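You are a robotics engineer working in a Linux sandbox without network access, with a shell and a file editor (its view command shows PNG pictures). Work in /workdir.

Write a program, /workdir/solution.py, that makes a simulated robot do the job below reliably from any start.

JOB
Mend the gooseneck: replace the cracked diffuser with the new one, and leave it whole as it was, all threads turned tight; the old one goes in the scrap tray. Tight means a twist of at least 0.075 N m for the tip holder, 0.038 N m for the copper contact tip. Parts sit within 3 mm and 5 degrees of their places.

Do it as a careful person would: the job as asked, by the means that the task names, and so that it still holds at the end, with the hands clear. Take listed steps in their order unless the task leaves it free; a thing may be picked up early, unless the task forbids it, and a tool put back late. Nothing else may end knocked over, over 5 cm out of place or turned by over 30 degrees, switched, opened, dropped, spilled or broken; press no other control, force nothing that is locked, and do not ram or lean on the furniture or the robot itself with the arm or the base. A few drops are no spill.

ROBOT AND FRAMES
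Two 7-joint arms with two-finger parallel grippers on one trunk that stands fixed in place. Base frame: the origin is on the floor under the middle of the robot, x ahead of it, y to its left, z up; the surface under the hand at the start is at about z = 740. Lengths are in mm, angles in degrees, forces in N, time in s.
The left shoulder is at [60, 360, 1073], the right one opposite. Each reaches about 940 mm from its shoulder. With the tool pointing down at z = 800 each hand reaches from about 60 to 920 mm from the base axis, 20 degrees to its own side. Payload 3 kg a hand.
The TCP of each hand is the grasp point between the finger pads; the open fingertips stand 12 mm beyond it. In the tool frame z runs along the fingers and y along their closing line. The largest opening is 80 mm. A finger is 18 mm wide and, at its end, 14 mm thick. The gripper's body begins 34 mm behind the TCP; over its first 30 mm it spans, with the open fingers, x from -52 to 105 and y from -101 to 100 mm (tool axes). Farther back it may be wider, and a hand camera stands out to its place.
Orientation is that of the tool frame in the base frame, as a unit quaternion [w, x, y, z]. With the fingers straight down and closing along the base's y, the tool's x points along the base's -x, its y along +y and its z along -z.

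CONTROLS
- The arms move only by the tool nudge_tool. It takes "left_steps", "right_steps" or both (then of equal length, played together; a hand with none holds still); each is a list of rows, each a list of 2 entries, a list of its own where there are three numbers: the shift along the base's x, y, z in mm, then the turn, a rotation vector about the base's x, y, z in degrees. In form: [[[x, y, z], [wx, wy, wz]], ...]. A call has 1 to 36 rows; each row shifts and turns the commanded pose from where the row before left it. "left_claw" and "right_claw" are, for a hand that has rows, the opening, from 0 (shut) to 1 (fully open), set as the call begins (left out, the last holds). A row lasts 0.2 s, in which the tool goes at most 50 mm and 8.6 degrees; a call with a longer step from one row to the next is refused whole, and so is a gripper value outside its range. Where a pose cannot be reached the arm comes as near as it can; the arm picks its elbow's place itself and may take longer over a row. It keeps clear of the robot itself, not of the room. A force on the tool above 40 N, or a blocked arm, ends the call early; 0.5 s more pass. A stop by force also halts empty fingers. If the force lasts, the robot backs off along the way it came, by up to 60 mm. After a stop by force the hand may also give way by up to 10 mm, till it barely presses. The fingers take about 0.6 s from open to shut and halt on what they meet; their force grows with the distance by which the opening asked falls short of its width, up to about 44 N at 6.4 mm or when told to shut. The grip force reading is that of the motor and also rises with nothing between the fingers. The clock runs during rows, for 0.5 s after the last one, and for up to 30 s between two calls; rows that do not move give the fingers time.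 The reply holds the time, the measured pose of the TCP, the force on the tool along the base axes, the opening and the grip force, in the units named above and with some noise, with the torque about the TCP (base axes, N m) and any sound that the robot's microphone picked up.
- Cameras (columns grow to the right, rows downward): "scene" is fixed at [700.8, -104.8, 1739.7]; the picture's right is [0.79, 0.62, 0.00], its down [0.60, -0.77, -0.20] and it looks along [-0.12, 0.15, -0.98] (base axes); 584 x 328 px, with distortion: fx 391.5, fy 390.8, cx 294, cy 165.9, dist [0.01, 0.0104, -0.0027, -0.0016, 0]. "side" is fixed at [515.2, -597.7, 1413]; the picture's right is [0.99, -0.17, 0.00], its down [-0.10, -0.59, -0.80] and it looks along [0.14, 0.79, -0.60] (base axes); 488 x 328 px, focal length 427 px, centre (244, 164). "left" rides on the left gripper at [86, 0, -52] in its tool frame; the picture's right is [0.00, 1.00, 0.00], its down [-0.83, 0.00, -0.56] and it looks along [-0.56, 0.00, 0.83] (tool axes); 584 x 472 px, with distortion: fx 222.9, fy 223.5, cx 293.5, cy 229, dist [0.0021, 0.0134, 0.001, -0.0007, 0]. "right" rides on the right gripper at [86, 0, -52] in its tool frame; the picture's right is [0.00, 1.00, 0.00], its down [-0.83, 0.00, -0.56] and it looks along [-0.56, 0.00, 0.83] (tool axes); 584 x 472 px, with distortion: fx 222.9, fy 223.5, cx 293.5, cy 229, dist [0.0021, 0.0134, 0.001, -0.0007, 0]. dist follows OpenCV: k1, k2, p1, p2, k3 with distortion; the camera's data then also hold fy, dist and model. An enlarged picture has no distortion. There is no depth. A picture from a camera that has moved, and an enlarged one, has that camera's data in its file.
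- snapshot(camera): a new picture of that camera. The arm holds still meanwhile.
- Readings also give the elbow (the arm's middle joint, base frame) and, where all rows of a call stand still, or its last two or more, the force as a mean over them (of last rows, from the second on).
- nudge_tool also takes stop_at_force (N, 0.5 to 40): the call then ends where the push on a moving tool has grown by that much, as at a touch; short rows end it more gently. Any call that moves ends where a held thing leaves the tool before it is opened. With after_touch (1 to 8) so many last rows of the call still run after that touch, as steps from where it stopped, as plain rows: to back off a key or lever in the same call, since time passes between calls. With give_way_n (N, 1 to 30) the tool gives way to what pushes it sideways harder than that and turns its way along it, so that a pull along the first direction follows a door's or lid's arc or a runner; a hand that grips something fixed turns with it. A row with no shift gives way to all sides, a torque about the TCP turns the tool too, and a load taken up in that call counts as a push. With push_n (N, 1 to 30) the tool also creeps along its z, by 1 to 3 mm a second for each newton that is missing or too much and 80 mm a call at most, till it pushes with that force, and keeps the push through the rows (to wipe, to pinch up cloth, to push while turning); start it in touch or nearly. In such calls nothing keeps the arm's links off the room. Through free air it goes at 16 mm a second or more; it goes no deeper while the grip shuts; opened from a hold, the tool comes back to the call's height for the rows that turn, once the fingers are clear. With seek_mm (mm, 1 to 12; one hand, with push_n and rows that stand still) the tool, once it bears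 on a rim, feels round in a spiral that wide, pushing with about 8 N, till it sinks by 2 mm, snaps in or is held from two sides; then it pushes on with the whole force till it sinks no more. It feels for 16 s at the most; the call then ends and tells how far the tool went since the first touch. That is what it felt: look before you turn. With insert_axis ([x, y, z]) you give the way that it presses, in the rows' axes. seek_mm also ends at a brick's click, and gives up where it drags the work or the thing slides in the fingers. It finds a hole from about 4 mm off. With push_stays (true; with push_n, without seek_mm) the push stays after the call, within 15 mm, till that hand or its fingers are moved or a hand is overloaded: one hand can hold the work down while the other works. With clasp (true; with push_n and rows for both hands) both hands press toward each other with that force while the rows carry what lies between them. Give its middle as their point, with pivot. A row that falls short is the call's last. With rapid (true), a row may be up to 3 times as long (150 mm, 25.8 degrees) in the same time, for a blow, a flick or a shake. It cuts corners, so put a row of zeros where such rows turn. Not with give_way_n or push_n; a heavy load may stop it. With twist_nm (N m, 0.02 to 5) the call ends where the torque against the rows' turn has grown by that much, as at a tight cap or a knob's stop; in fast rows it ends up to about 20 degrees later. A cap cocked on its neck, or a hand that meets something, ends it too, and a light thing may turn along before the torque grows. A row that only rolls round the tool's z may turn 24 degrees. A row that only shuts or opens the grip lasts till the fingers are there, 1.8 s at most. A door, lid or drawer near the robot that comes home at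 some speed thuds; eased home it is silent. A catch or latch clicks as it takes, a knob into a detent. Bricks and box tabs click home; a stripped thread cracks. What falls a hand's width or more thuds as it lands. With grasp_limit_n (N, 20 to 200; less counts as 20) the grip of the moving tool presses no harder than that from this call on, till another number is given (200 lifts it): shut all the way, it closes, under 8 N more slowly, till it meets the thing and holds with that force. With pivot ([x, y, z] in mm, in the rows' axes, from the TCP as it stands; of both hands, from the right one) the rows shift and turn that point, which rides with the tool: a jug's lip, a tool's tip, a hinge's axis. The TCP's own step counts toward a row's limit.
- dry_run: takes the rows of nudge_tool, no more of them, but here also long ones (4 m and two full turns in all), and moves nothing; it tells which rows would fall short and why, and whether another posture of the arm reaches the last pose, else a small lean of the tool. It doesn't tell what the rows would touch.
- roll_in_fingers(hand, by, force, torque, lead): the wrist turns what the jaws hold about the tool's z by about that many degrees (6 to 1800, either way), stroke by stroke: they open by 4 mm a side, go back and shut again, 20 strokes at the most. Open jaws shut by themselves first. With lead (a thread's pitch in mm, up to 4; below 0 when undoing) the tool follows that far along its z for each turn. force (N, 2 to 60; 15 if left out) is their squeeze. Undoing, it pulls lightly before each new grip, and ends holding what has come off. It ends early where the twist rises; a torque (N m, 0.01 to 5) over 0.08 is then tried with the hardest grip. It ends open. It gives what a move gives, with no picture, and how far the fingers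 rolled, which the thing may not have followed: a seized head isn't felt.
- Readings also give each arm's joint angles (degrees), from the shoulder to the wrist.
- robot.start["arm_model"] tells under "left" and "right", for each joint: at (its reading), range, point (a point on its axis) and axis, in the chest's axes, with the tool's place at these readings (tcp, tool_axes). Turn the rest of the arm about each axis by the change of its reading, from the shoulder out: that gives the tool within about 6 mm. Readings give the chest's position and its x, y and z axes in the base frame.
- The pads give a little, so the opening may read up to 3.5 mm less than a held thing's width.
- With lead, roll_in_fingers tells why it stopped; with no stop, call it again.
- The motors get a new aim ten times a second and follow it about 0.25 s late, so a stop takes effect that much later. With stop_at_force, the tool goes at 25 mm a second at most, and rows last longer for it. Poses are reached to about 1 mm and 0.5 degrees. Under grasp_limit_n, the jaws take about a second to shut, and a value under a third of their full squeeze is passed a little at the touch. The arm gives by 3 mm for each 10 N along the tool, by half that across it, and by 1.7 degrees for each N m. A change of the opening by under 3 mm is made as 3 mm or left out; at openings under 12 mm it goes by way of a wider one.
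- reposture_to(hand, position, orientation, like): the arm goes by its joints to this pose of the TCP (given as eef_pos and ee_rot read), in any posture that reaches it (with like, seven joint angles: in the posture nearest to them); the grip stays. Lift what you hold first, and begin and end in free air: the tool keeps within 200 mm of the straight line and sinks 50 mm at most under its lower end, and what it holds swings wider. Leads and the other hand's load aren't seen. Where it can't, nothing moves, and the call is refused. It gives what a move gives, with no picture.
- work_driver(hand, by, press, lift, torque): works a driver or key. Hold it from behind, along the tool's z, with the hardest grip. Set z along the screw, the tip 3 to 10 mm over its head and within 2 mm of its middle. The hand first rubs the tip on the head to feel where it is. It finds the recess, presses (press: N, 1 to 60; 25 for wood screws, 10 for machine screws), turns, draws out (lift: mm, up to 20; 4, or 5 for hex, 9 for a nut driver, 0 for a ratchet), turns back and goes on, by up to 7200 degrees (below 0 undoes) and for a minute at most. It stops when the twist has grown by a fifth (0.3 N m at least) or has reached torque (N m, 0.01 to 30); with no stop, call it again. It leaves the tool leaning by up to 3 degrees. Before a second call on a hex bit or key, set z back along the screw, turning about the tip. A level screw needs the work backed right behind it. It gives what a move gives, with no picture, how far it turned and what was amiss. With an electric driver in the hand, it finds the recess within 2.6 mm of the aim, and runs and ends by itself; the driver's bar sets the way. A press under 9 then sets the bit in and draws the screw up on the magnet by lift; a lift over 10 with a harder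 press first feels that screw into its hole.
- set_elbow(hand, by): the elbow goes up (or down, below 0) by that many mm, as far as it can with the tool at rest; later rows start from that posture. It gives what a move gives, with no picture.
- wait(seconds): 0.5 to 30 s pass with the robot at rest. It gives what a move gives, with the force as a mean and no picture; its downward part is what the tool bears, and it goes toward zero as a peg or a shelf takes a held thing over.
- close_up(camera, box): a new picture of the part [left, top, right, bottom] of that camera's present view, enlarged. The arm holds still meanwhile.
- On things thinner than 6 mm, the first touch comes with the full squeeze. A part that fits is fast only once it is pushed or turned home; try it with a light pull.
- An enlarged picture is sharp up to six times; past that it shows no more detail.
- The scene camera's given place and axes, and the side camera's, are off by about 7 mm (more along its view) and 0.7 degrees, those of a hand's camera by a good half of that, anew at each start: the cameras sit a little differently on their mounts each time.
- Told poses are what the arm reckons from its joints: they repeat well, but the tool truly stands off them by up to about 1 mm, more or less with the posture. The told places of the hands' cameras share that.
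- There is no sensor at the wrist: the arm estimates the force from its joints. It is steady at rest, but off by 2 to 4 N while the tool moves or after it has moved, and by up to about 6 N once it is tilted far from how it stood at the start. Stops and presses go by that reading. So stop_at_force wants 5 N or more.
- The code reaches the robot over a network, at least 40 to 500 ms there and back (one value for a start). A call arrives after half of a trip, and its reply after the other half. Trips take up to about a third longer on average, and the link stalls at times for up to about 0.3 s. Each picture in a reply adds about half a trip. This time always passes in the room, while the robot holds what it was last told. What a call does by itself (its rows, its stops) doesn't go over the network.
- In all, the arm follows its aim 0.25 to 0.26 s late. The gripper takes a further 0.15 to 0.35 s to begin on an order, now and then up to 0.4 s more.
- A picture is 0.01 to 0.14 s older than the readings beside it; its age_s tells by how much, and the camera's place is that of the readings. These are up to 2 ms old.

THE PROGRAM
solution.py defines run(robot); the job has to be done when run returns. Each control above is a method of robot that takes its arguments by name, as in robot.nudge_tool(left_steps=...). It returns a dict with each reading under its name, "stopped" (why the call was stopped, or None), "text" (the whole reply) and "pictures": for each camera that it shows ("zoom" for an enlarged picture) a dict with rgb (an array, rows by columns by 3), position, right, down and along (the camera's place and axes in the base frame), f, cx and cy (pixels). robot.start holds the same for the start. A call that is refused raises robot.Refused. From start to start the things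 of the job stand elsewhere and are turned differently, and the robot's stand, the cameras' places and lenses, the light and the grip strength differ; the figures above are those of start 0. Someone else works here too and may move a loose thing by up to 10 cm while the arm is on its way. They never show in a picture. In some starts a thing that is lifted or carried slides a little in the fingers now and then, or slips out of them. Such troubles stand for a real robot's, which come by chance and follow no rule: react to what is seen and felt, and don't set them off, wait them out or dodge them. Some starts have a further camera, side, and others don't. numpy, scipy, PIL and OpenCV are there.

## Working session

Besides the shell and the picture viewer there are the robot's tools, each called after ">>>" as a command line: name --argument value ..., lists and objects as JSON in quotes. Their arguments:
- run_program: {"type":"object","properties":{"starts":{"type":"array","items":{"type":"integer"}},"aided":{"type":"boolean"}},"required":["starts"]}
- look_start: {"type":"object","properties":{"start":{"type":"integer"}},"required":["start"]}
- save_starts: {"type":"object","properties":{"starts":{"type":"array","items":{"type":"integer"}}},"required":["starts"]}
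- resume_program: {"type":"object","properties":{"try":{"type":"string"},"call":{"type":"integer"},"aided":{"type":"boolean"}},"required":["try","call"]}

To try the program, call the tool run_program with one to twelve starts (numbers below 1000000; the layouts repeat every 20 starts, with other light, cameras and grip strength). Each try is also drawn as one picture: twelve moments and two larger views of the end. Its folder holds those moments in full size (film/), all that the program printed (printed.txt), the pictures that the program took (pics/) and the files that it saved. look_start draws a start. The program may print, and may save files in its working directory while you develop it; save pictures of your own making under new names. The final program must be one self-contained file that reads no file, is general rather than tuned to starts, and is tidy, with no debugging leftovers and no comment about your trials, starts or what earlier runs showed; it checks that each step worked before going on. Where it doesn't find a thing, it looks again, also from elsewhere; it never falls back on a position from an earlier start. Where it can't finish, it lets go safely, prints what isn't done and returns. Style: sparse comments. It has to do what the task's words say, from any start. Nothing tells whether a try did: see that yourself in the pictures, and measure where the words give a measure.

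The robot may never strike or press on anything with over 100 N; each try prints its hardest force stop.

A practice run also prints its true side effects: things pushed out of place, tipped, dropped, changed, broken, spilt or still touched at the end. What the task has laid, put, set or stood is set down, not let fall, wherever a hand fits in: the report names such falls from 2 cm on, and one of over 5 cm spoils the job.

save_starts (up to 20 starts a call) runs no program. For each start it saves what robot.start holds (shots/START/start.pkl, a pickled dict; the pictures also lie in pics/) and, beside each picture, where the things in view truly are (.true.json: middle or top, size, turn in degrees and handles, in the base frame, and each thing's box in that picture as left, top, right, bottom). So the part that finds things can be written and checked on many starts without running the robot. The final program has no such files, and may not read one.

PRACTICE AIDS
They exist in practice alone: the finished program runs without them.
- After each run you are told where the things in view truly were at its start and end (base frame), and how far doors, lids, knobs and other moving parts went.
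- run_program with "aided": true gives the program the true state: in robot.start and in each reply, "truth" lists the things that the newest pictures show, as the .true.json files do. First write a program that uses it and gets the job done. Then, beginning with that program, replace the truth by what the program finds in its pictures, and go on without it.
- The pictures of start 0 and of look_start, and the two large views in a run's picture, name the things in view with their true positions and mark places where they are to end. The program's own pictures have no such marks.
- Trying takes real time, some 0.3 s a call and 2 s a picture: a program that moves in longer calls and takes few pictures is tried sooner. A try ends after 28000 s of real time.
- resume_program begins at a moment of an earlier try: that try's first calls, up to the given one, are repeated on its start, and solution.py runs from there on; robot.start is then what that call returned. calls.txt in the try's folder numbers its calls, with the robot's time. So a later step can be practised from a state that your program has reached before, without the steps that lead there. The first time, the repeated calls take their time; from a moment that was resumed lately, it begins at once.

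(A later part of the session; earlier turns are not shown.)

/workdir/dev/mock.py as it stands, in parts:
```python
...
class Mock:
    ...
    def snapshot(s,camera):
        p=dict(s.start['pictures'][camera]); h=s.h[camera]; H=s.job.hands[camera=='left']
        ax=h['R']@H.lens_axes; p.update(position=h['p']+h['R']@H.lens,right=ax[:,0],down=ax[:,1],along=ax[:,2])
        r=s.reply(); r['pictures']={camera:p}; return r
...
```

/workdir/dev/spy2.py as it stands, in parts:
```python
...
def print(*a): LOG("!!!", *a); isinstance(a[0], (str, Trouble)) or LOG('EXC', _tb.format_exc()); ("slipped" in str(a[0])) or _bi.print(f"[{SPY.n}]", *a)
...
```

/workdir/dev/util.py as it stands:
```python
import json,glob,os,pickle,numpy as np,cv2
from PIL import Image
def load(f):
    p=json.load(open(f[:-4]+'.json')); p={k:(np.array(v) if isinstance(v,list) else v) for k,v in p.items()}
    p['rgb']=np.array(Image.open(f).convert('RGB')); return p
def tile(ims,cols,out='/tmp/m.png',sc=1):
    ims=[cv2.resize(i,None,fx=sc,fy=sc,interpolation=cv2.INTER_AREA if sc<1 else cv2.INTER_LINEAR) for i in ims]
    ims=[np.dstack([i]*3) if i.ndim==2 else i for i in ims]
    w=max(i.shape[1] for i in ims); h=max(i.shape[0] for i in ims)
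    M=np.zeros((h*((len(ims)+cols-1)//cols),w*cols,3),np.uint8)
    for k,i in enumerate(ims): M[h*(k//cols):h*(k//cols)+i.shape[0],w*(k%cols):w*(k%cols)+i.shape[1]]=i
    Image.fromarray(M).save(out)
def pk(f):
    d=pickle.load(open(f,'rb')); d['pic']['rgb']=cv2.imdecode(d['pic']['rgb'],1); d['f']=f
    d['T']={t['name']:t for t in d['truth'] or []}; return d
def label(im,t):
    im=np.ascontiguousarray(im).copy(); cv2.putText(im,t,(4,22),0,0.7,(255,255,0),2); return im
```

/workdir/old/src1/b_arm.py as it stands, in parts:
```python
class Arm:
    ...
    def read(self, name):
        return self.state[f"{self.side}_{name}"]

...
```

```bash
cd /workdir && cat dev/slips.py; ls runs | tail -30; cat dev/spy2.py | head -80
```

```text
import sys,re,glob,numpy as np
for run in sorted(glob.glob(sys.argv[1])):
    try: L=open(run+'/log.txt').read().split('\n')
    except: continue
    out=[]; cur=None; way=None; tilt=None; real=0
    for l in L:
        m=re.match(r'\s+REC (.*) True .* tilt (\d+)',l)
        if m: tilt=int(m.group(2))
        m=re.match(r'\s+WAY \w+ ([a-z ]+) \(',l)
        if m and cur is None: way=m.group(1)
        m=re.match(r'  (\d+) t(\d+) (\w+) ([lr]) (.*?)\[([^\]]*)\] y(\S+) p(\S+) .* w([\d.]+) g(\d+)(.*)',l)
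        if 'DROP' in l or 'drop' in l:
            if cur: cur['emu']=1
        if not m: continue
        n,t,pos,w,rest=int(m[1]),int(m[2]),np.array(eval(m[6])),float(m[9]),m[11]
        if cur is None:
            if ('_claw=0.0 ' in m[5] or 'come off' in rest) and w>8 and way: cur=dict(n=n,t=t,part=way,lying=(tilt or 0)>30,pos=pos,path=0,hand=m[4],p=float(m[8]),z=pos[2]); way=None
        elif m[4]==cur['hand']:
            cur['path']+=np.linalg.norm(pos-cur['pos']); cur['pos']=pos
            slip='left the tool' in rest or (w<4)
            if slip or '_claw=' in m[5] or m[3]=='roll':
                s=f"{cur['part'].split()[0][:3]}{'L' if cur['lying'] else 'S'}{t-cur['t']}"+('!' if slip and not cur.get('emu') else 'e' if slip else '')
                real+=slip and not cur.get('emu')
                out.append(s); cur=None
    if real or len(sys.argv)>2: print(run[5:],' '.join(out))
041_start100
042_start100
043_start100
044_start100
045_start100
046_start100
047_start101
047_start109
047_start200
047_start201
047_start202
047_start203
047_start204
047_start205
047_start206
047_start207
047_start208
047_start209
048_start100
048_start109
048_start210
048_start211
048_start212
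048_start213
048_start214
048_start215
048_start216
048_start217
048_start218
048_start219


import pickle as _pk, time as _time, os as _os, traceback as _tb, builtins as _bi
np.set_printoptions(precision=2, suppress=True, linewidth=200)
_LOG = open('log.txt', 'a', buffering=1)
def LOG(*a): _bi.print(*a, file=_LOG)
def print(*a): LOG("!!!", *a); isinstance(a[0], (str, Trouble)) or LOG('EXC', _tb.format_exc()); ("slipped" in str(a[0])) or _bi.print(f"[{SPY.n}]", *a)
SPY = None
class Spy:
    def __init__(s, robot, n=0):
        global SPY; SPY = s
        s._r = robot; s.start = robot.start; s.Refused = robot.Refused; s.n = n; s.truth = {}; s.last = robot.start; s.job = None; s.hook = None; s.pic = None
        s.note(robot.start); _os.makedirs('d', exist_ok=True); _os.makedirs('st', exist_ok=True)
    def note(s, r):
        for t in r.get('truth') or []: s.truth[t['name']] = t
    def __getattr__(s, name):
        def f(**k):
            if s.hook: s.hook(name, k)
            r = getattr(s._r, name)(**k); s.n += 1; s.note(r)
            if name == 'dry_run': LOG(f'  {s.n} dry', r['text'][:200].replace('\n', ' | '))
            elif 'left_eef_pos' in r:
                s.last = r
                h = 'left' if ('left_steps' in k or k.get('hand') == 'left') else 'right'
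                q = r[h + '_ee_rot']; R = Rotation.from_quat([q[1], q[2], q[3], q[0]]).as_matrix(); yaw = bearing(R[:, 1]) - 90
                ex = [l for l in r['text'].split('\n') if not l.startswith(('left_', 'right_', 'clock', 'chest', 'strokes', 'stops so far', 'truth')) and 'joints allow' not in l]
                ex = ' | '.join(ex).replace("the commanded pose now lies on the row's line, as far along as the tool got", '').replace('the force on the tool changed by as much as was asked', 'TOUCH')
                LOG(f"  {s.n} t{r['clock']:.0f} {name[:4]} {h[0]}", ' '.join(f'{a[-5:]}={round(float(b), 2)}' for a, b in k.items() if 'steps' not in a and a != 'hand'), r[h + '_eef_pos'],
                    f"y{wrap(yaw):.1f} p{np.degrees(np.arctan2(R[:,2] @ heading(yaw), -R[2,2])):.1f} F{r[h+'_force']} w{r[h+'_grip_width']} g{r[h+'_gripper_force']:.0f}", ex)
            for c, p in r['pictures'].items():
                p = dict(p); p['rgb'] = cv2.imencode('.png', p['rgb'])[1]
                s.pic = dict(pic=p, cam=k.get('camera'), truth=r.get('truth'), state={a: b for a, b in s.last.items() if a not in ('pictures', 'arm_model', 'truth', 'text')}, fits=[])
                s.picfile = f'd/{s.n:03d}_{c}.pk'; s.save()
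            return r
        return f
    def save(s): _pk.dump(s.pic, open(s.picfile, 'wb'))

def _wrap(obj, name, after=None, before=None):
    old = obj[name] if isinstance(obj, dict) else getattr(obj, name)
    def new(*a, **k):
        if before: before(*a, **k)
        r = old(*a, **k)
        if after: after(r, *a, **k)
        return r
    if isinstance(obj, dict): obj[name] = new
    else: setattr(obj, name, new)
_TN = {'nozzle': 'copper gas nozzle'}
def _tr(part):
    t = SPY.truth.get(_TN.get(part.name, part.name)); return f" TRUE {t['centre']} tilt {t['tilt']}" if t else ''
def _shape(s): return [k for k in ('NOZZLE', 'HOLDER', 'DIFFUSER', 'NOZZLE_MOUTH') if globals()[k] is s][0]
def _loc(r, view, shape, *a, **k):
    SPY.pic['fits'].append((_shape(shape), r, view.eye, view.axes)); SPY.save(); LOG(f'      fit@{SPY.n}', _shape(shape), r[0], r[1], f'{r[2]:.2f}')
_wrap(globals(), 'locate', _loc)
def _seek(r, part, hand, view, *a):
    SPY.tint = np.median(sample(view.tones, view.project(part.shape.skin(r[0], r[1], view.eye))), (0, 1)) - hand.table_tones
_wrap(Part, 'seek', _seek)
_wrap(Part, 'accept', lambda r, part, foot, axis, share, *a: LOG('      REC', part.name, r, f'{share:.2f}', 'tint', SPY.tint, 'foot_h %.1f' % (foot[2] - SPY.job.floor), _tr(part)))
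_wrap(Job, 'inspect', lambda r, job, hand, part: LOG('      HELD', part.name, r, part.held[0], 'lean %.1f' % righting_pitch(part.held[1]), 'foot-post', hand.world(part.held[0]) - at_height(hand.post, job.floor), _tr(part)))
_wrap(Job, 'choose', lambda r, job, hand, part, ways: LOG('      WAY', hand.side, part.name, r and tuple(r)))
_wrap(Job, 'calibrate', lambda r, job, hand: LOG('      CAL', hand.side, hand.post, hand.mount, 'floor %.2f' % job.floor))
_wrap(Job, 'survey', lambda r, job: LOG('      SURVEY', job.post, 'STAND', job.stand_yaw, job.tray.centre, job.leaflet and (job.leaflet.centre, job.leaflet.yaw)))
_wrap(Job, 'offer', lambda r, job, hand, part, yaw: LOG('      OFFER', part.name, r))
def _ud(r, view, foot, axis):
    middle = foot + axis * DIFFUSER.length / 2; ray = unit(view.eye - middle); out = axis * np.sign(axis @ ray)
    face, _, bore = refine(view, BORE, middle + out * DIFFUSER.length / 2, out, slides(across(ray), 0.3) + slides([ray], 1), reaches=(6, 3))
    LOG('      ENDS', r, 'cos %.2f bore %.2f chamfer %.2f' % (out @ ray, bore, refine(view, CHAMFER, face + 0.5 * out, out, slides(across(ray), 0.02), reaches=(3,))[2]), _tr(SPY.job.new))
_wrap(globals(), 'ends_mixed_up', _ud)
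_wrap(Job, 'measure_tray', lambda r, job, hand: LOG('      TRAY', job.tray.centre, job.tray.yaw))
def _dump(job, step, subject):
    names = [w for w, s, u in job.steps() if s == step and u is subject]
    LOG('=== STEP', SPY.n, names or step.__name__)
    st = dict(job={k: getattr(job, k) for k in ('floor', 'post', 'bad_spots', 'stand_yaw')}, tray=job.tray and (job.tray.centre, job.tray.yaw), leaflet=job.leaflet and (job.leaflet.centre, job.leaflet.yaw),
              hands=[{k: getattr(h, k) for k in ('mount', 'post', 'table_tones')} for h in job.hands], parts=[{k: getattr(p, k) for k in ('foot', 'axis', 'last_seen', 'flats')} for p in job.parts], start=START)
    _pk.dump(st, open(f'st/{SPY.n:03d}.pk', 'wb'))
_wrap(Job, 'attempt', before=_dump)
START = None
def make_job(robot, resume=None):
    global START
    if resume is None:
        START = {k: robot.start[k] for k in ('chest position', 'arm_model')}; START['pictures'] = {c: robot.start['pictures'][c] for c in ('left', 'right')}
        START['first'] = {k: v for k, v in robot.start.items() if k not in ('pictures', 'truth')}
```

```bash
cd /workdir && cat src/[a-f]_*.py > solution.py && cp solution.py old/final2.py && python -m pyflakes solution.py; python -c "import ast;ast.parse(open('solution.py').read())" && wc solution.py && grep -n "open(\|truth\|pickle\|imwrite\|print(" solution.py; grep -n "#" solution.py
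```

```text
 1454  8630 72421 solution.py
1412:                print(trouble)
1421:                print(trouble)
1449:        print("Not done: " + "; ".join(undone) + "." if undone else "The gooseneck is mended.")
409:# Palm, motor housing, side box, camera bracket, camera and wrist, in the tool frame.
629:            # The arm sticks and slips by half a millimetre, so small misses are only half made up.
781:    # Moving about
856:    # Looking
1056:    # Taking up and putting down
1222:            # A hand leans best sideways with its wrist away from the post, now or when it takes a lying part again.
1278:    # The steps
1386:        # The pads slip on the tip before its thread can strip, so a last short turn takes it right to its stop.
1443:            # The scrap tray can wait: it is seen to once more at the end.
python3.13: No module named pyflakes
```

>>> run_program --starts '[300,301,302,303,304,305,306,307,308,309,310,311]'

```text
start 300: the program ran to its end; ended at 615 s after 233 calls; force stops 0; side effects: none; picture: runs/049_start300/film.png
truly, at the start (base frame, mm): new diffuser middle [707.0, -142.0, 752.0], turned 175.0 degrees; copper contact tip middle [660.0, -60.0, 906.0], turned -90.0 degrees; copper gas nozzle middle [660.0, -60.0, 879.0], turned -90.0 degrees; scrap tray inside top [680.0, 210.0, 744.0], turned -90.0 degrees; scrap tray middle [680.0, 210.0, 755.0], turned -90.0 degrees
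truly, at the end (base frame, mm): new diffuser middle [660.0, -60.0, 867.0], turned 156.0 degrees; copper contact tip middle [660.0, -60.0, 906.0], turned -91.0 degrees; copper gas nozzle middle [660.0, -60.0, 879.0], turned -90.0 degrees; cracked diffuser middle [679.0, 210.0, 756.0], turned -90.0 degrees; scrap tray inside top [680.0, 210.0, 744.0], turned -90.0 degrees
The gooseneck is mended.

start 301: the program ran to its end; ended at 780 s after 304 calls; force stops 0; side effects: none; picture: runs/049_start301/film.png
truly, at the start (base frame, mm): new diffuser middle [685.0, -264.0, 752.0], turned 176.0 degrees; copper contact tip middle [710.0, -160.0, 906.0], turned -90.0 degrees; copper gas nozzle middle [710.0, -160.0, 879.0], turned -90.0 degrees; scrap tray inside top [730.0, 110.0, 744.0], turned -90.0 degrees; scrap tray middle [730.0, 110.0, 755.0], turned -90.0 degrees
truly, at the end (base frame, mm): new diffuser middle [710.0, -160.0, 867.0], turned 136.0 degrees; copper contact tip middle [710.0, -160.0, 906.0], turned -91.0 degrees; copper gas nozzle middle [710.0, -160.0, 879.0], turned -123.0 degrees; cracked diffuser middle [730.0, 112.0, 756.0], turned -28.0 degrees; scrap tray inside top [730.0, 110.0, 744.0], turned -90.0 degrees
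the nozzle slipped out of the fingers
the nozzle slipped out of the fingers
The gooseneck is mended.

start 302: the program ran to its end; ended at 595 s after 221 calls; force stops 0; side effects: none; picture: runs/049_start302/film.png
truly, at the start (base frame, mm): new diffuser middle [790.0, -61.0, 752.0], turned 135.0 degrees; copper contact tip middle [660.0, -60.0, 906.0], turned -90.0 degrees; copper gas nozzle middle [660.0, -60.0, 879.0], turned -90.0 degrees; scrap tray inside top [680.0, 210.0, 744.0], turned -90.0 degrees
truly, at the end (base frame, mm): new diffuser middle [660.0, -60.0, 867.0], turned 23.0 degrees; copper gas nozzle middle [661.0, -60.0, 879.0], turned -90.0 degrees; cracked diffuser middle [678.0, 211.0, 756.0], turned -90.0 degrees; scrap tray inside top [680.0, 210.0, 744.0], turned -90.0 degrees
The gooseneck is mended.

start 303: the program ran to its end; ended at 531 s after 217 calls; force stops 0; side effects: none; picture: runs/049_start303/film.png
truly, at the start (base frame, mm): new diffuser middle [696.0, -172.0, 752.0], turned -63.0 degrees; copper gas nozzle middle [710.0, -10.0, 879.0], turned -90.0 degrees; scrap tray inside top [730.0, 260.0, 744.0], turned -90.0 degrees
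truly, at the end (base frame, mm): new diffuser middle [710.0, -10.0, 867.0], turned -83.0 degrees; copper gas nozzle middle [710.0, -10.0, 879.0], turned -97.0 degrees; cracked diffuser middle [727.0, 261.0, 756.0], turned -86.0 degrees; scrap tray inside top [730.0, 260.0, 744.0], turned -90.0 degrees
The gooseneck is mended.

start 304: the program ran to its end; ended at 554 s after 217 calls; force stops 0; side effects: none; picture: runs/049_start304/film.png
truly, at the start (base frame, mm): new diffuser middle [801.0, -158.0, 752.0], turned -151.0 degrees; copper contact tip middle [660.0, -60.0, 906.0], turned -90.0 degrees; copper gas nozzle middle [660.0, -60.0, 879.0], turned -90.0 degrees; scrap tray inside top [680.0, 210.0, 744.0], turned -90.0 degrees; spare parts carton middle [840.0, -390.0, 755.0], turned -98.0 degrees; scrap tray middle [680.0, 210.0, 755.0], turned -90.0 degrees
truly, at the end (base frame, mm): new diffuser middle [660.0, -60.0, 867.0], turned 95.0 degrees; copper gas nozzle middle [660.0, -60.0, 879.0], turned -90.0 degrees; cracked diffuser middle [679.0, 212.0, 756.0], turned -91.0 degrees; scrap tray inside top [680.0, 210.0, 744.0], turned -90.0 degrees
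The gooseneck is mended.

start 305: the program ran to its end; ended at 602 s after 219 calls; force stops 0; side effects: none; picture: runs/049_start305/film.png
truly, at the start (base frame, mm): new diffuser middle [528.0, 10.0, 752.0], turned 157.0 degrees; copper contact tip middle [660.0, 40.0, 906.0], turned -90.0 degrees; copper gas nozzle middle [660.0, 40.0, 879.0], turned -90.0 degrees; scrap tray inside top [680.0, 310.0, 744.0], turned -90.0 degrees; scrap tray middle [680.0, 310.0, 755.0], turned -90.0 degrees
truly, at the end (base frame, mm): new diffuser middle [660.0, 40.0, 867.0], turned 113.0 degrees; copper gas nozzle middle [660.0, 40.0, 879.0], turned -90.0 degrees; cracked diffuser middle [679.0, 312.0, 756.0], turned -90.0 degrees; scrap tray inside top [680.0, 310.0, 744.0], turned -90.0 degrees
The gooseneck is mended.

start 306: the program ran to its end; ended at 595 s after 261 calls; force stops 0; side effects: none; picture: runs/049_start306/film.png
truly, at the start (base frame, mm): new diffuser middle [804.0, -120.0, 752.0], turned -120.0 degrees; copper contact tip middle [660.0, -160.0, 906.0], turned -90.0 degrees; copper gas nozzle middle [660.0, -160.0, 879.0], turned -90.0 degrees; scrap tray inside top [680.0, 110.0, 744.0], turned -90.0 degrees; scrap tray middle [680.0, 110.0, 755.0], turned -90.0 degrees
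truly, at the end (base frame, mm): new diffuser middle [660.0, -159.0, 867.0], turned -140.0 degrees; copper contact tip middle [660.0, -160.0, 906.0], turned -91.0 degrees; copper gas nozzle middle [660.0, -160.0, 879.0], turned -126.0 degrees; cracked diffuser middle [678.0, 111.0, 756.0], turned -91.0 degrees; scrap tray inside top [680.0, 110.0, 744.0], turned -90.0 degrees
the nozzle slipped out of the fingers
The gooseneck is mended.

start 307: the program ran to its end; ended at 671 s after 256 calls; force stops 0; side effects: none; picture: runs/049_start307/film.png
truly, at the start (base frame, mm): new diffuser middle [710.0, -161.0, 752.0], turned 128.0 degrees; copper contact tip middle [660.0, -60.0, 906.0], turned -90.0 degrees; copper gas nozzle middle [660.0, -60.0, 879.0], turned -90.0 degrees; scrap tray inside top [680.0, 210.0, 744.0], turned -90.0 degrees; scrap tray middle [680.0, 210.0, 755.0], turned -90.0 degrees
truly, at the end (base frame, mm): new diffuser middle [660.0, -60.0, 867.0], turned 148.0 degrees; copper contact tip middle [660.0, -60.0, 906.0], turned -91.0 degrees; copper gas nozzle middle [660.0, -60.0, 879.0], turned 125.0 degrees; cracked diffuser middle [680.0, 209.0, 756.0], turned -90.0 degrees; scrap tray inside top [680.0, 210.0, 744.0], turned -90.0 degrees
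the nozzle slipped out of the fingers
The gooseneck is mended.

start 308: the program ran to its end; ended at 529 s after 222 calls; force stops 0; side effects: none; picture: runs/049_start308/film.png
truly, at the start (base frame, mm): new diffuser middle [805.0, -206.0, 752.0], turned 79.0 degrees; copper contact tip middle [660.0, -60.0, 906.0], turned -90.0 degrees; copper gas nozzle middle [660.0, -60.0, 879.0], turned -90.0 degrees; scrap tray inside top [680.0, 210.0, 744.0], turned -90.0 degrees; scrap tray middle [680.0, 210.0, 755.0], turned -90.0 degrees
truly, at the end (base frame, mm): new diffuser middle [660.0, -60.0, 867.0], turned 68.0 degrees; copper contact tip middle [660.0, -60.0, 906.0], turned -91.0 degrees; copper gas nozzle middle [660.0, -60.0, 879.0], turned -90.0 degrees; cracked diffuser middle [679.0, 210.0, 756.0], turned -90.0 degrees; scrap tray inside top [680.0, 210.0, 744.0], turned -90.0 degrees
The gooseneck is mended.

start 309: the program ran to its end; ended at 531 s after 220 calls; force stops 0; side effects: none; picture: runs/049_start309/film.png
truly, at the start (base frame, mm): new diffuser middle [531.0, -268.0, 752.0], turned 61.0 degrees; copper contact tip middle [660.0, -60.0, 906.0], turned -90.0 degrees; copper gas nozzle middle [660.0, -60.0, 879.0], turned -90.0 degrees; scrap tray inside top [680.0, 210.0, 744.0], turned -90.0 degrees; scrap tray middle [680.0, 210.0, 755.0], turned -90.0 degrees
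truly, at the end (base frame, mm): new diffuser middle [660.0, -60.0, 867.0], turned 12.0 degrees; copper gas nozzle middle [660.0, -60.0, 879.0], turned -90.0 degrees; cracked diffuser middle [678.0, 212.0, 756.0], turned -90.0 degrees; scrap tray inside top [680.0, 210.0, 744.0], turned -90.0 degrees
The gooseneck is mended.

start 310: the program ran to its end; ended at 611 s after 226 calls; force stops 0; side effects: none; picture: runs/049_start310/film.png
truly, at the start (base frame, mm): new diffuser middle [637.0, -243.0, 752.0], turned 176.0 degrees; copper contact tip middle [660.0, -160.0, 906.0], turned -90.0 degrees; copper gas nozzle middle [660.0, -160.0, 879.0], turned -90.0 degrees; scrap tray inside top [680.0, 110.0, 744.0], turned -90.0 degrees; scrap tray middle [680.0, 110.0, 755.0], turned -90.0 degrees
truly, at the end (base frame, mm): new diffuser middle [660.0, -160.0, 867.0], turned 135.0 degrees; copper gas nozzle middle [661.0, -160.0, 879.0], turned -90.0 degrees; cracked diffuser middle [679.0, 112.0, 756.0], turned -90.0 degrees; scrap tray inside top [680.0, 110.0, 744.0], turned -90.0 degrees
The gooseneck is mended.

start 311: the program ran to its end; ended at 531 s after 217 calls; force stops 0; side effects: none; picture: runs/049_start311/film.png
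truly, at the start (base frame, mm): new diffuser middle [754.0, -219.0, 752.0], turned -122.0 degrees; copper contact tip middle [710.0, -10.0, 906.0], turned -90.0 degrees; copper gas nozzle middle [710.0, -10.0, 879.0], turned -90.0 degrees; scrap tray inside top [730.0, 260.0, 744.0], turned -90.0 degrees; scrap tray middle [730.0, 260.0, 755.0], turned -90.0 degrees
truly, at the end (base frame, mm): new diffuser middle [710.0, -10.0, 867.0], turned -132.0 degrees; copper gas nozzle middle [710.0, -10.0, 879.0], turned -90.0 degrees; cracked diffuser middle [728.0, 262.0, 756.0], turned -91.0 degrees; scrap tray inside top [730.0, 260.0, 744.0], turned -90.0 degrees
The gooseneck is mended.
```

View /workdir/runs/049_start301/film.png

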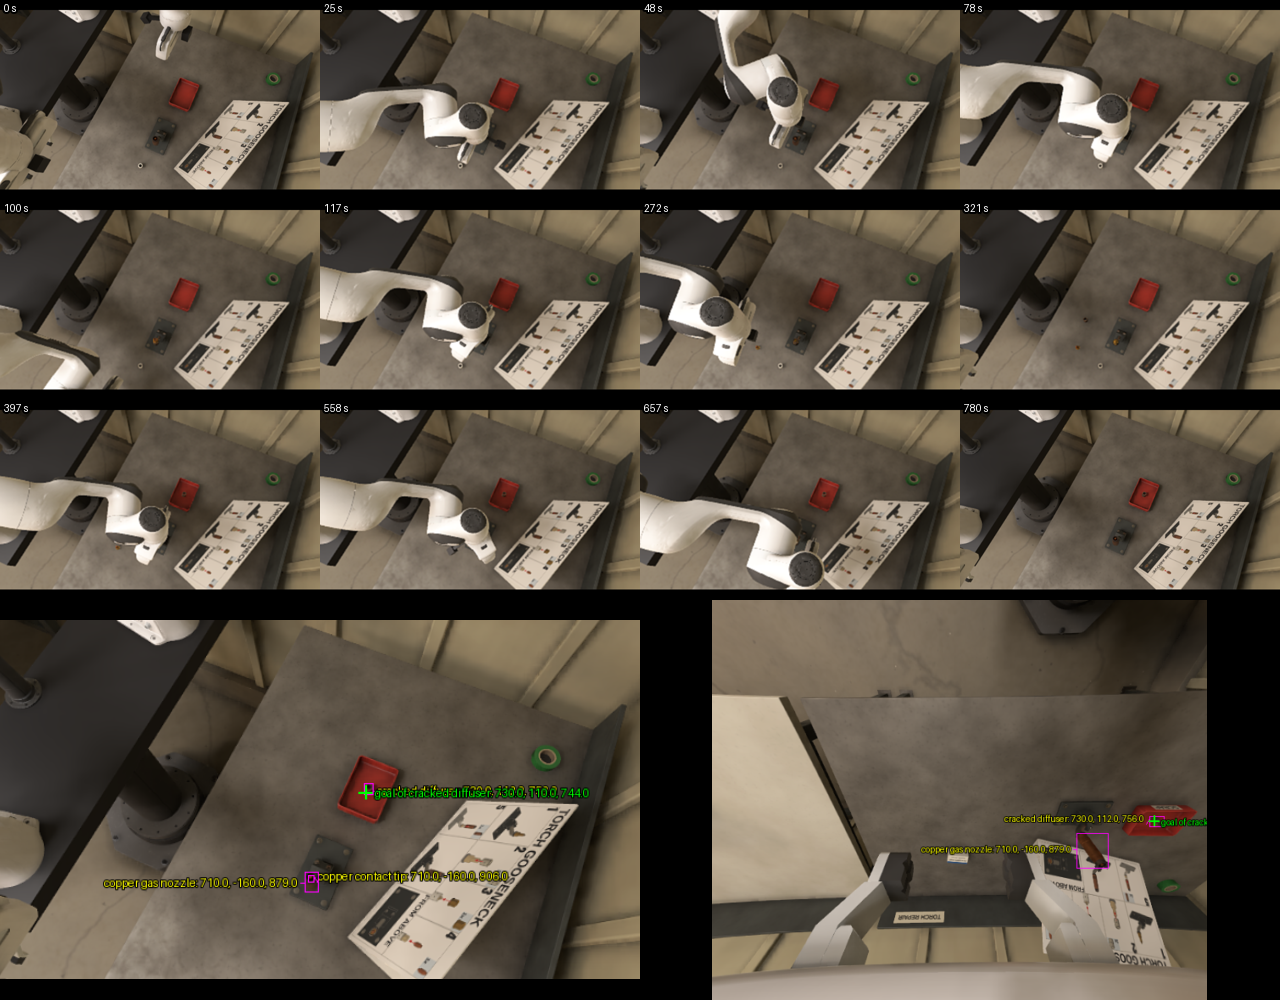

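View /workdir/runs/049_start309/film.png

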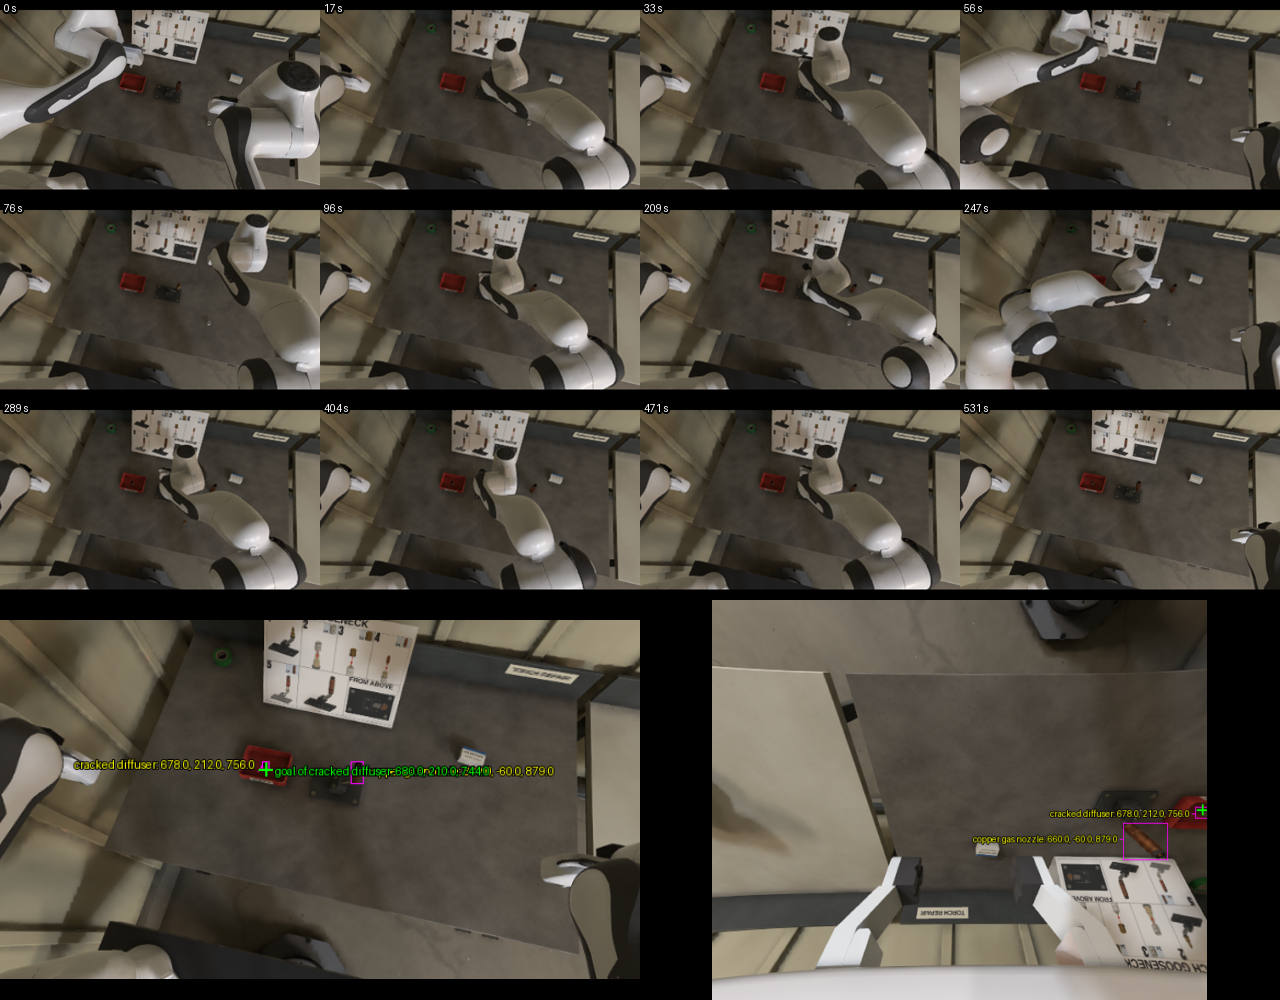

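```bash
cd /workdir; ls runs/049_start301 | head; ls runs/049_start301/pics | wc -l; grep -n "roll_in" runs/049_start301/calls.txt | cut -c1-260; cat dev/tipang3.py
```

```text
calls.txt
film
film.png
pics
printed.txt
solution.py
148
66:66 198.5 s roll_in_fingers
67:67 244.6 s roll_in_fingers
192:192 523.3 s roll_in_fingers
193:193 557.9 s roll_in_fingers
201:201 582.6 s roll_in_fingers
import sys,re; sys.path.insert(0,'dev')
from util import *
for run in sorted(glob.glob(sys.argv[1])):
    L=open(run+'/log.txt').read().split('\n')
    rolls=[int(l.split()[0]) for l in L if 'fingers rolled' in l and 'orque=0.16' in l]
    tips=[int(l.split()[0]) for l in L if 'fingers rolled' in l and 'orque=0.07' in l]
    if not rolls: continue
    o=[]
    for f in sorted(glob.glob(f'{run}/d/*.pk'),key=lambda f:int(os.path.basename(f).split('_')[0])):
        d=pickle.load(open(f,'rb')); T={t['name']:t for t in d['truth'] or []}; n=int(os.path.basename(f).split('_')[0])
        a,b=T.get('tip holder'),T.get('copper contact tip')
        if a and b: o.append((n,a['yaw'],b['yaw']))
    before=[x for x in o if x[0]<rolls[0]][-1]; after=[x for x in o if x[0]>rolls[-1]][0]; end=[x for x in o if x[0]>tips[-1]][-1]
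    print(run[5:], before[1], after[1]-before[1], end[1]-before[1], 'tip', end[2]-end[1])
```

>>> run_program --starts '[312,313,314,315,316,317,318,319,320,321,322,323]'

```text
start 312: the program ran to its end; ended at 513 s after 208 calls; force stops 0; side effects: none; picture: runs/050_start312/film.png
truly, at the start (base frame, mm): new diffuser middle [746.0, -129.0, 752.0], turned -165.0 degrees; copper contact tip middle [660.0, -10.0, 906.0], turned -90.0 degrees; copper gas nozzle middle [660.0, -10.0, 879.0], turned -90.0 degrees; scrap tray inside top [680.0, 260.0, 744.0], turned -90.0 degrees
truly, at the end (base frame, mm): new diffuser middle [660.0, -10.0, 867.0], turned -176.0 degrees; copper gas nozzle middle [660.0, -10.0, 879.0], turned -90.0 degrees; cracked diffuser middle [678.0, 262.0, 756.0], turned -90.0 degrees; scrap tray inside top [680.0, 260.0, 744.0], turned -90.0 degrees
The gooseneck is mended.

start 313: the program ran to its end; ended at 565 s after 257 calls; force stops 0; side effects: none; picture: runs/050_start313/film.png
truly, at the start (base frame, mm): new diffuser middle [498.0, -202.0, 752.0], turned 122.0 degrees; copper contact tip middle [660.0, -60.0, 906.0], turned -90.0 degrees; copper gas nozzle middle [660.0, -60.0, 879.0], turned -90.0 degrees; scrap tray inside top [680.0, 210.0, 744.0], turned -90.0 degrees; scrap tray middle [680.0, 210.0, 755.0], turned -90.0 degrees; gooseneck leaflet middle [866.0, 4.0, 873.0], turned -93.0 degrees
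truly, at the end (base frame, mm): new diffuser middle [660.0, -59.0, 867.0], turned 111.0 degrees; copper gas nozzle middle [660.0, -60.0, 879.0], turned -109.0 degrees; cracked diffuser middle [679.0, 210.0, 756.0], turned -90.0 degrees; scrap tray inside top [680.0, 210.0, 744.0], turned -90.0 degrees
the nozzle slipped out of the fingers
The gooseneck is mended.

start 314: the program ran to its end; ended at 587 s after 253 calls; force stops 0; side effects: none; picture: runs/050_start314/film.png
truly, at the start (base frame, mm): new diffuser middle [768.0, -255.0, 752.0], turned -155.0 degrees; copper contact tip middle [710.0, -110.0, 906.0], turned -90.0 degrees; copper gas nozzle middle [710.0, -110.0, 879.0], turned -90.0 degrees; scrap tray inside top [730.0, 160.0, 744.0], turned -90.0 degrees; scrap tray middle [730.0, 160.0, 755.0], turned -90.0 degrees
truly, at the end (base frame, mm): new diffuser middle [710.0, -110.0, 867.0], turned -164.0 degrees; copper gas nozzle middle [711.0, -110.0, 879.0], turned -89.0 degrees; cracked diffuser middle [730.0, 160.0, 756.0], turned -63.0 degrees; scrap tray inside top [730.0, 160.0, 744.0], turned -90.0 degrees
The gooseneck is mended.

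start 315: the program ran to its end; ended at 836 s after 379 calls; force stops 0; side effects: none; picture: runs/050_start315/film.png
truly, at the start (base frame, mm): new diffuser middle [714.0, -185.0, 752.0], turned -167.0 degrees; copper contact tip middle [710.0, -110.0, 906.0], turned -90.0 degrees; copper gas nozzle middle [710.0, -110.0, 879.0], turned -90.0 degrees; scrap tray inside top [730.0, 160.0, 744.0], turned -90.0 degrees
truly, at the end (base frame, mm): new diffuser middle [710.0, -110.0, 867.0], turned -114.0 degrees; copper contact tip middle [710.0, -110.0, 906.0], turned -31.0 degrees; copper gas nozzle middle [710.0, -110.0, 879.0], turned -17.0 degrees; cracked diffuser middle [730.0, 162.0, 756.0], turned -80.0 degrees; scrap tray inside top [730.0, 160.0, 744.0], turned -90.0 degrees
the tip holder slipped out of the fingers
the nozzle slipped out of the fingers
the nozzle slipped out of the fingers
the nozzle slipped out of the fingers
The gooseneck is mended.

start 316: the program ran to its end; ended at 548 s after 224 calls; force stops 0; side effects: none; picture: runs/050_start316/film.png
truly, at the start (base frame, mm): new diffuser middle [804.0, -94.0, 752.0], turned -153.0 degrees; copper contact tip middle [660.0, -60.0, 906.0], turned -90.0 degrees; copper gas nozzle middle [660.0, -60.0, 879.0], turned -90.0 degrees; scrap tray inside top [680.0, 210.0, 744.0], turned -90.0 degrees; scrap tray middle [680.0, 210.0, 755.0], turned -90.0 degrees
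truly, at the end (base frame, mm): new diffuser middle [660.0, -60.0, 867.0], turned -173.0 degrees; copper contact tip middle [660.0, -60.0, 906.0], turned -92.0 degrees; copper gas nozzle middle [660.0, -60.0, 879.0], turned -85.0 degrees; cracked diffuser middle [680.0, 210.0, 756.0], turned -90.0 degrees; scrap tray inside top [680.0, 210.0, 744.0], turned -90.0 degrees
The gooseneck is mended.

start 317: the program ran to its end; ended at 517 s after 222 calls; force stops 0; side effects: none; picture: runs/050_start317/film.png
truly, at the start (base frame, mm): new diffuser middle [614.0, -52.0, 752.0], turned 121.0 degrees; copper contact tip middle [660.0, 40.0, 906.0], turned -90.0 degrees; copper gas nozzle middle [660.0, 40.0, 879.0], turned -90.0 degrees; scrap tray inside top [680.0, 310.0, 744.0], turned -90.0 degrees
truly, at the end (base frame, mm): new diffuser middle [660.0, 40.0, 867.0], turned 91.0 degrees; copper gas nozzle middle [661.0, 40.0, 879.0], turned -84.0 degrees; cracked diffuser middle [681.0, 312.0, 756.0], turned -90.0 degrees; scrap tray inside top [680.0, 310.0, 744.0], turned -90.0 degrees
The gooseneck is mended.

start 318: the program ran to its end; ended at 599 s after 219 calls; force stops 0; side effects: none; picture: runs/050_start318/film.png
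truly, at the start (base frame, mm): new diffuser middle [745.0, -296.0, 752.0], turned 92.0 degrees; copper contact tip middle [660.0, -60.0, 906.0], turned -90.0 degrees; copper gas nozzle middle [660.0, -60.0, 879.0], turned -90.0 degrees; scrap tray inside top [680.0, 210.0, 744.0], turned -90.0 degrees; scrap tray middle [680.0, 210.0, 755.0], turned -90.0 degrees; spare parts carton middle [840.0, -390.0, 755.0], turned -98.0 degrees
truly, at the end (base frame, mm): new diffuser middle [660.0, -60.0, 867.0], turned 81.0 degrees; copper gas nozzle middle [660.0, -60.0, 879.0], turned -90.0 degrees; cracked diffuser middle [680.0, 210.0, 756.0], turned -91.0 degrees; scrap tray inside top [680.0, 210.0, 744.0], turned -90.0 degrees
The gooseneck is mended.

start 319: the program ran to its end; ended at 584 s after 242 calls; force stops 0; side effects: none; picture: runs/050_start319/film.png
truly, at the start (base frame, mm): new diffuser middle [505.0, -207.0, 752.0], turned -76.0 degrees; copper contact tip middle [660.0, 40.0, 906.0], turned -90.0 degrees; copper gas nozzle middle [660.0, 40.0, 879.0], turned -90.0 degrees; scrap tray inside top [680.0, 310.0, 744.0], turned -90.0 degrees; scrap tray middle [680.0, 310.0, 755.0], turned -90.0 degrees; spare parts carton middle [840.0, -290.0, 755.0], turned -98.0 degrees
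truly, at the end (base frame, mm): new diffuser middle [660.0, 40.0, 867.0], turned -96.0 degrees; copper gas nozzle middle [661.0, 40.0, 879.0], turned -90.0 degrees; cracked diffuser middle [680.0, 311.0, 756.0], turned -90.0 degrees; scrap tray inside top [680.0, 310.0, 744.0], turned -90.0 degrees
The gooseneck is mended.

start 320: the program ran to its end; ended at 537 s after 227 calls; force stops 0; side effects: none; picture: runs/050_start320/film.png
truly, at the start (base frame, mm): new diffuser middle [707.0, -142.0, 752.0], turned 175.0 degrees; tip holder middle [660.0, -60.0, 888.0], turned -90.0 degrees; copper contact tip middle [660.0, -60.0, 906.0], turned -90.0 degrees; copper gas nozzle middle [660.0, -60.0, 879.0], turned -90.0 degrees; scrap tray inside top [680.0, 210.0, 744.0], turned -90.0 degrees; scrap tray middle [680.0, 210.0, 755.0], turned -90.0 degrees
truly, at the end (base frame, mm): new diffuser middle [660.0, -60.0, 867.0], turned 95.0 degrees; tip holder middle [660.0, -60.0, 888.0], turned -92.0 degrees; copper contact tip middle [660.0, -60.0, 906.0], turned -92.0 degrees; copper gas nozzle middle [660.0, -60.0, 879.0], turned -90.0 degrees; cracked diffuser middle [678.0, 211.0, 756.0], turned -90.0 degrees; scrap tray inside top [680.0, 210.0, 744.0], turned -90.0 degrees
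The gooseneck is mended.

start 321: the program ran to its end; ended at 717 s after 321 calls; force stops 0; side effects: none; picture: runs/050_start321/film.png
truly, at the start (base frame, mm): new diffuser middle [685.0, -264.0, 752.0], turned 176.0 degrees; copper gas nozzle middle [710.0, -160.0, 879.0], turned -90.0 degrees; scrap tray inside top [730.0, 110.0, 744.0], turned -90.0 degrees
truly, at the end (base frame, mm): new diffuser middle [710.0, -160.0, 867.0], turned 148.0 degrees; copper gas nozzle middle [711.0, -160.0, 879.0], turned -55.0 degrees; cracked diffuser middle [728.0, 110.0, 756.0], turned -29.0 degrees; scrap tray inside top [730.0, 110.0, 744.0], turned -90.0 degrees
the nozzle slipped out of the fingers
The gooseneck is mended.

start 322: the program ran to its end; ended at 592 s after 223 calls; force stops 0; side effects: none; picture: runs/050_start322/film.png
truly, at the start (base frame, mm): new diffuser middle [790.0, -61.0, 752.0], turned 135.0 degrees; copper contact tip middle [660.0, -60.0, 906.0], turned -90.0 degrees; copper gas nozzle middle [660.0, -60.0, 879.0], turned -90.0 degrees; scrap tray inside top [680.0, 210.0, 744.0], turned -90.0 degrees; scrap tray middle [680.0, 210.0, 755.0], turned -90.0 degrees
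truly, at the end (base frame, mm): new diffuser middle [660.0, -60.0, 867.0], turned 24.0 degrees; copper gas nozzle middle [661.0, -60.0, 879.0], turned -90.0 degrees; cracked diffuser middle [680.0, 212.0, 756.0], turned -90.0 degrees; scrap tray inside top [680.0, 210.0, 744.0], turned -90.0 degrees
The gooseneck is mended.

start 323: the program ran to its end; ended at 561 s after 219 calls; force stops 0; side effects: none; picture: runs/050_start323/film.png
truly, at the start (base frame, mm): new diffuser middle [696.0, -172.0, 752.0], turned -63.0 degrees; copper contact tip middle [710.0, -10.0, 906.0], turned -90.0 degrees; copper gas nozzle middle [710.0, -10.0, 879.0], turned -90.0 degrees; scrap tray inside top [730.0, 260.0, 744.0], turned -90.0 degrees
truly, at the end (base frame, mm): new diffuser middle [710.0, -10.0, 867.0], turned -82.0 degrees; copper contact tip middle [710.0, -10.0, 906.0], turned -91.0 degrees; copper gas nozzle middle [710.0, -10.0, 879.0], turned -90.0 degrees; cracked diffuser middle [729.0, 260.0, 756.0], turned -90.0 degrees; scrap tray inside top [730.0, 260.0, 744.0], turned -90.0 degrees
The gooseneck is mended.
```

```bash
cd /workdir && python dev/tipang3.py 'runs/04[78]_*' 2>&1 | tail -26; grep -n "roll_in" runs/050_start315/calls.txt; cat runs/050_start315/printed.txt; sed -n 1,3p runs/050_start315/calls.txt
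```

```text
048_start100 -71.0 -6.0 -6.0 tip 0.0
048_start109 -90.0 0.0 0.0 tip 0.0
048_start210 -90.0 -1.0 -1.0 tip 0.0
048_start211 -90.0 -1.0 -1.0 tip 0.0
048_start212 -90.0 -1.0 -1.0 tip 0.0
048_start213 -91.0 -1.0 -1.0 tip 0.0
048_start214 -90.0 -1.0 -1.0 tip 0.0
048_start215 -90.0 -1.0 -1.0 tip 0.0
048_start216 -90.0 -1.0 -1.0 tip 0.0
048_start217 -110.0 -1.0 -1.0 tip 0.0
048_start218 -90.0 -1.0 -1.0 tip 0.0
048_start219 -90.0 -1.0 -1.0 tip 0.0
67:67 174.2 s roll_in_fingers
68:68 218.7 s roll_in_fingers
229:229 550.7 s roll_in_fingers
230:230 584.9 s roll_in_fingers
242:242 611.5 s roll_in_fingers
the tip holder slipped out of the fingers
the nozzle slipped out of the fingers
the nozzle slipped out of the fingers
the nozzle slipped out of the fingers
The gooseneck is mended.
1 1.1 s nudge_tool
2 2.8 s nudge_tool
3 3.0 s snapshot
```

```bash
cd /workdir && cmp solution.py old/final2.py && cat > solution.py <<'E'
def run(robot):
    for cam in ("right", "left", "scene"):
        r = robot.snapshot(camera=cam)
        print(cam, [(t["name"], t["centre"], t["yaw"], t["tilt"]) for t in r.get("truth", []) if "tip" in t["name"]])
E
```

```text
(no output)
```

>>> resume_program --try "050_start315" --call 228 --aided true

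```text
start 315: the program ran to its end; ended at 491 s after 3 calls; force stops 0; side effects: tn holder is still touched; picture: runs/051_start315/film.png
truly, at the start (base frame, mm): new diffuser middle [714.0, -185.0, 752.0], turned -167.0 degrees; copper contact tip middle [710.0, -110.0, 906.0], turned -90.0 degrees; copper gas nozzle middle [710.0, -110.0, 879.0], turned -90.0 degrees; scrap tray inside top [730.0, 160.0, 744.0], turned -90.0 degrees
truly, at the end (base frame, mm): new diffuser middle [710.0, -110.0, 867.0], turned -114.0 degrees; tip holder middle [710.0, -110.0, 892.0], turned 150.0 degrees; copper contact tip middle [710.0, -110.0, 909.0], turned 150.0 degrees; copper gas nozzle middle [635.0, -335.0, 782.0], turned -90.0 degrees; cracked diffuser middle [730.0, 162.0, 756.0], turned -80.0 degrees; scrap tray inside top [730.0, 160.0, 744.0], turned -90.0 degrees; gooseneck leaflet middle [975.0, 41.0, 873.0], turned -85.0 degrees; scrap tray middle [730.0, 160.0, 755.0], turned -90.0 degrees; spare parts carton middle [890.0, -440.0, 755.0], turned -98.0 degrees
right [('tip holder', [710.0, -110.0, 892.0], 150.0, 0), ('copper contact tip', [710.0, -110.0, 909.0], 150.0, 0)]
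left [('tip holder', [710.0, -110.0, 892.0], 150.0, 0), ('copper contact tip', [710.0, -110.0, 909.0], 150.0, 0)]
scene [('tip holder', [710.0, -110.0, 892.0], 150.0, 0), ('copper contact tip', [710.0, -110.0, 909.0], 150.0, 0)]
```

>>> resume_program --try "050_start315" --call 246 --aided true

```text
start 315: the program ran to its end; ended at 619 s after 3 calls; force stops 0; side effects: none; picture: runs/052_start315/film.png
truly, at the start (base frame, mm): new diffuser middle [714.0, -185.0, 752.0], turned -167.0 degrees; copper contact tip middle [710.0, -110.0, 906.0], turned -90.0 degrees; copper gas nozzle middle [710.0, -110.0, 879.0], turned -90.0 degrees; scrap tray inside top [730.0, 160.0, 744.0], turned -90.0 degrees
truly, at the end (base frame, mm): new diffuser middle [710.0, -110.0, 867.0], turned -114.0 degrees; tip holder middle [710.0, -110.0, 888.0], turned -31.0 degrees; copper contact tip middle [710.0, -110.0, 906.0], turned -31.0 degrees; copper gas nozzle middle [635.0, -335.0, 782.0], turned -90.0 degrees; cracked diffuser middle [730.0, 162.0, 756.0], turned -80.0 degrees; scrap tray inside top [730.0, 160.0, 744.0], turned -90.0 degrees; gooseneck leaflet middle [975.0, 41.0, 873.0], turned -85.0 degrees; scrap tray middle [730.0, 160.0, 755.0], turned -90.0 degrees; spare parts carton middle [890.0, -440.0, 755.0], turned -98.0 degrees
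right [('tip holder', [710.0, -110.0, 888.0], -31.0, 0), ('copper contact tip', [710.0, -110.0, 906.0], -31.0, 0)]
left [('tip holder', [710.0, -110.0, 888.0], -31.0, 0), ('copper contact tip', [710.0, -110.0, 906.0], -31.0, 0)]
scene [('tip holder', [710.0, -110.0, 888.0], -31.0, 0), ('copper contact tip', [710.0, -110.0, 906.0], -31.0, 0)]
```

```bash
cd /workdir && cp old/final2.py solution.py && cmp solution.py runs/050_start315/solution.py && echo restored
```

```text
restored
```

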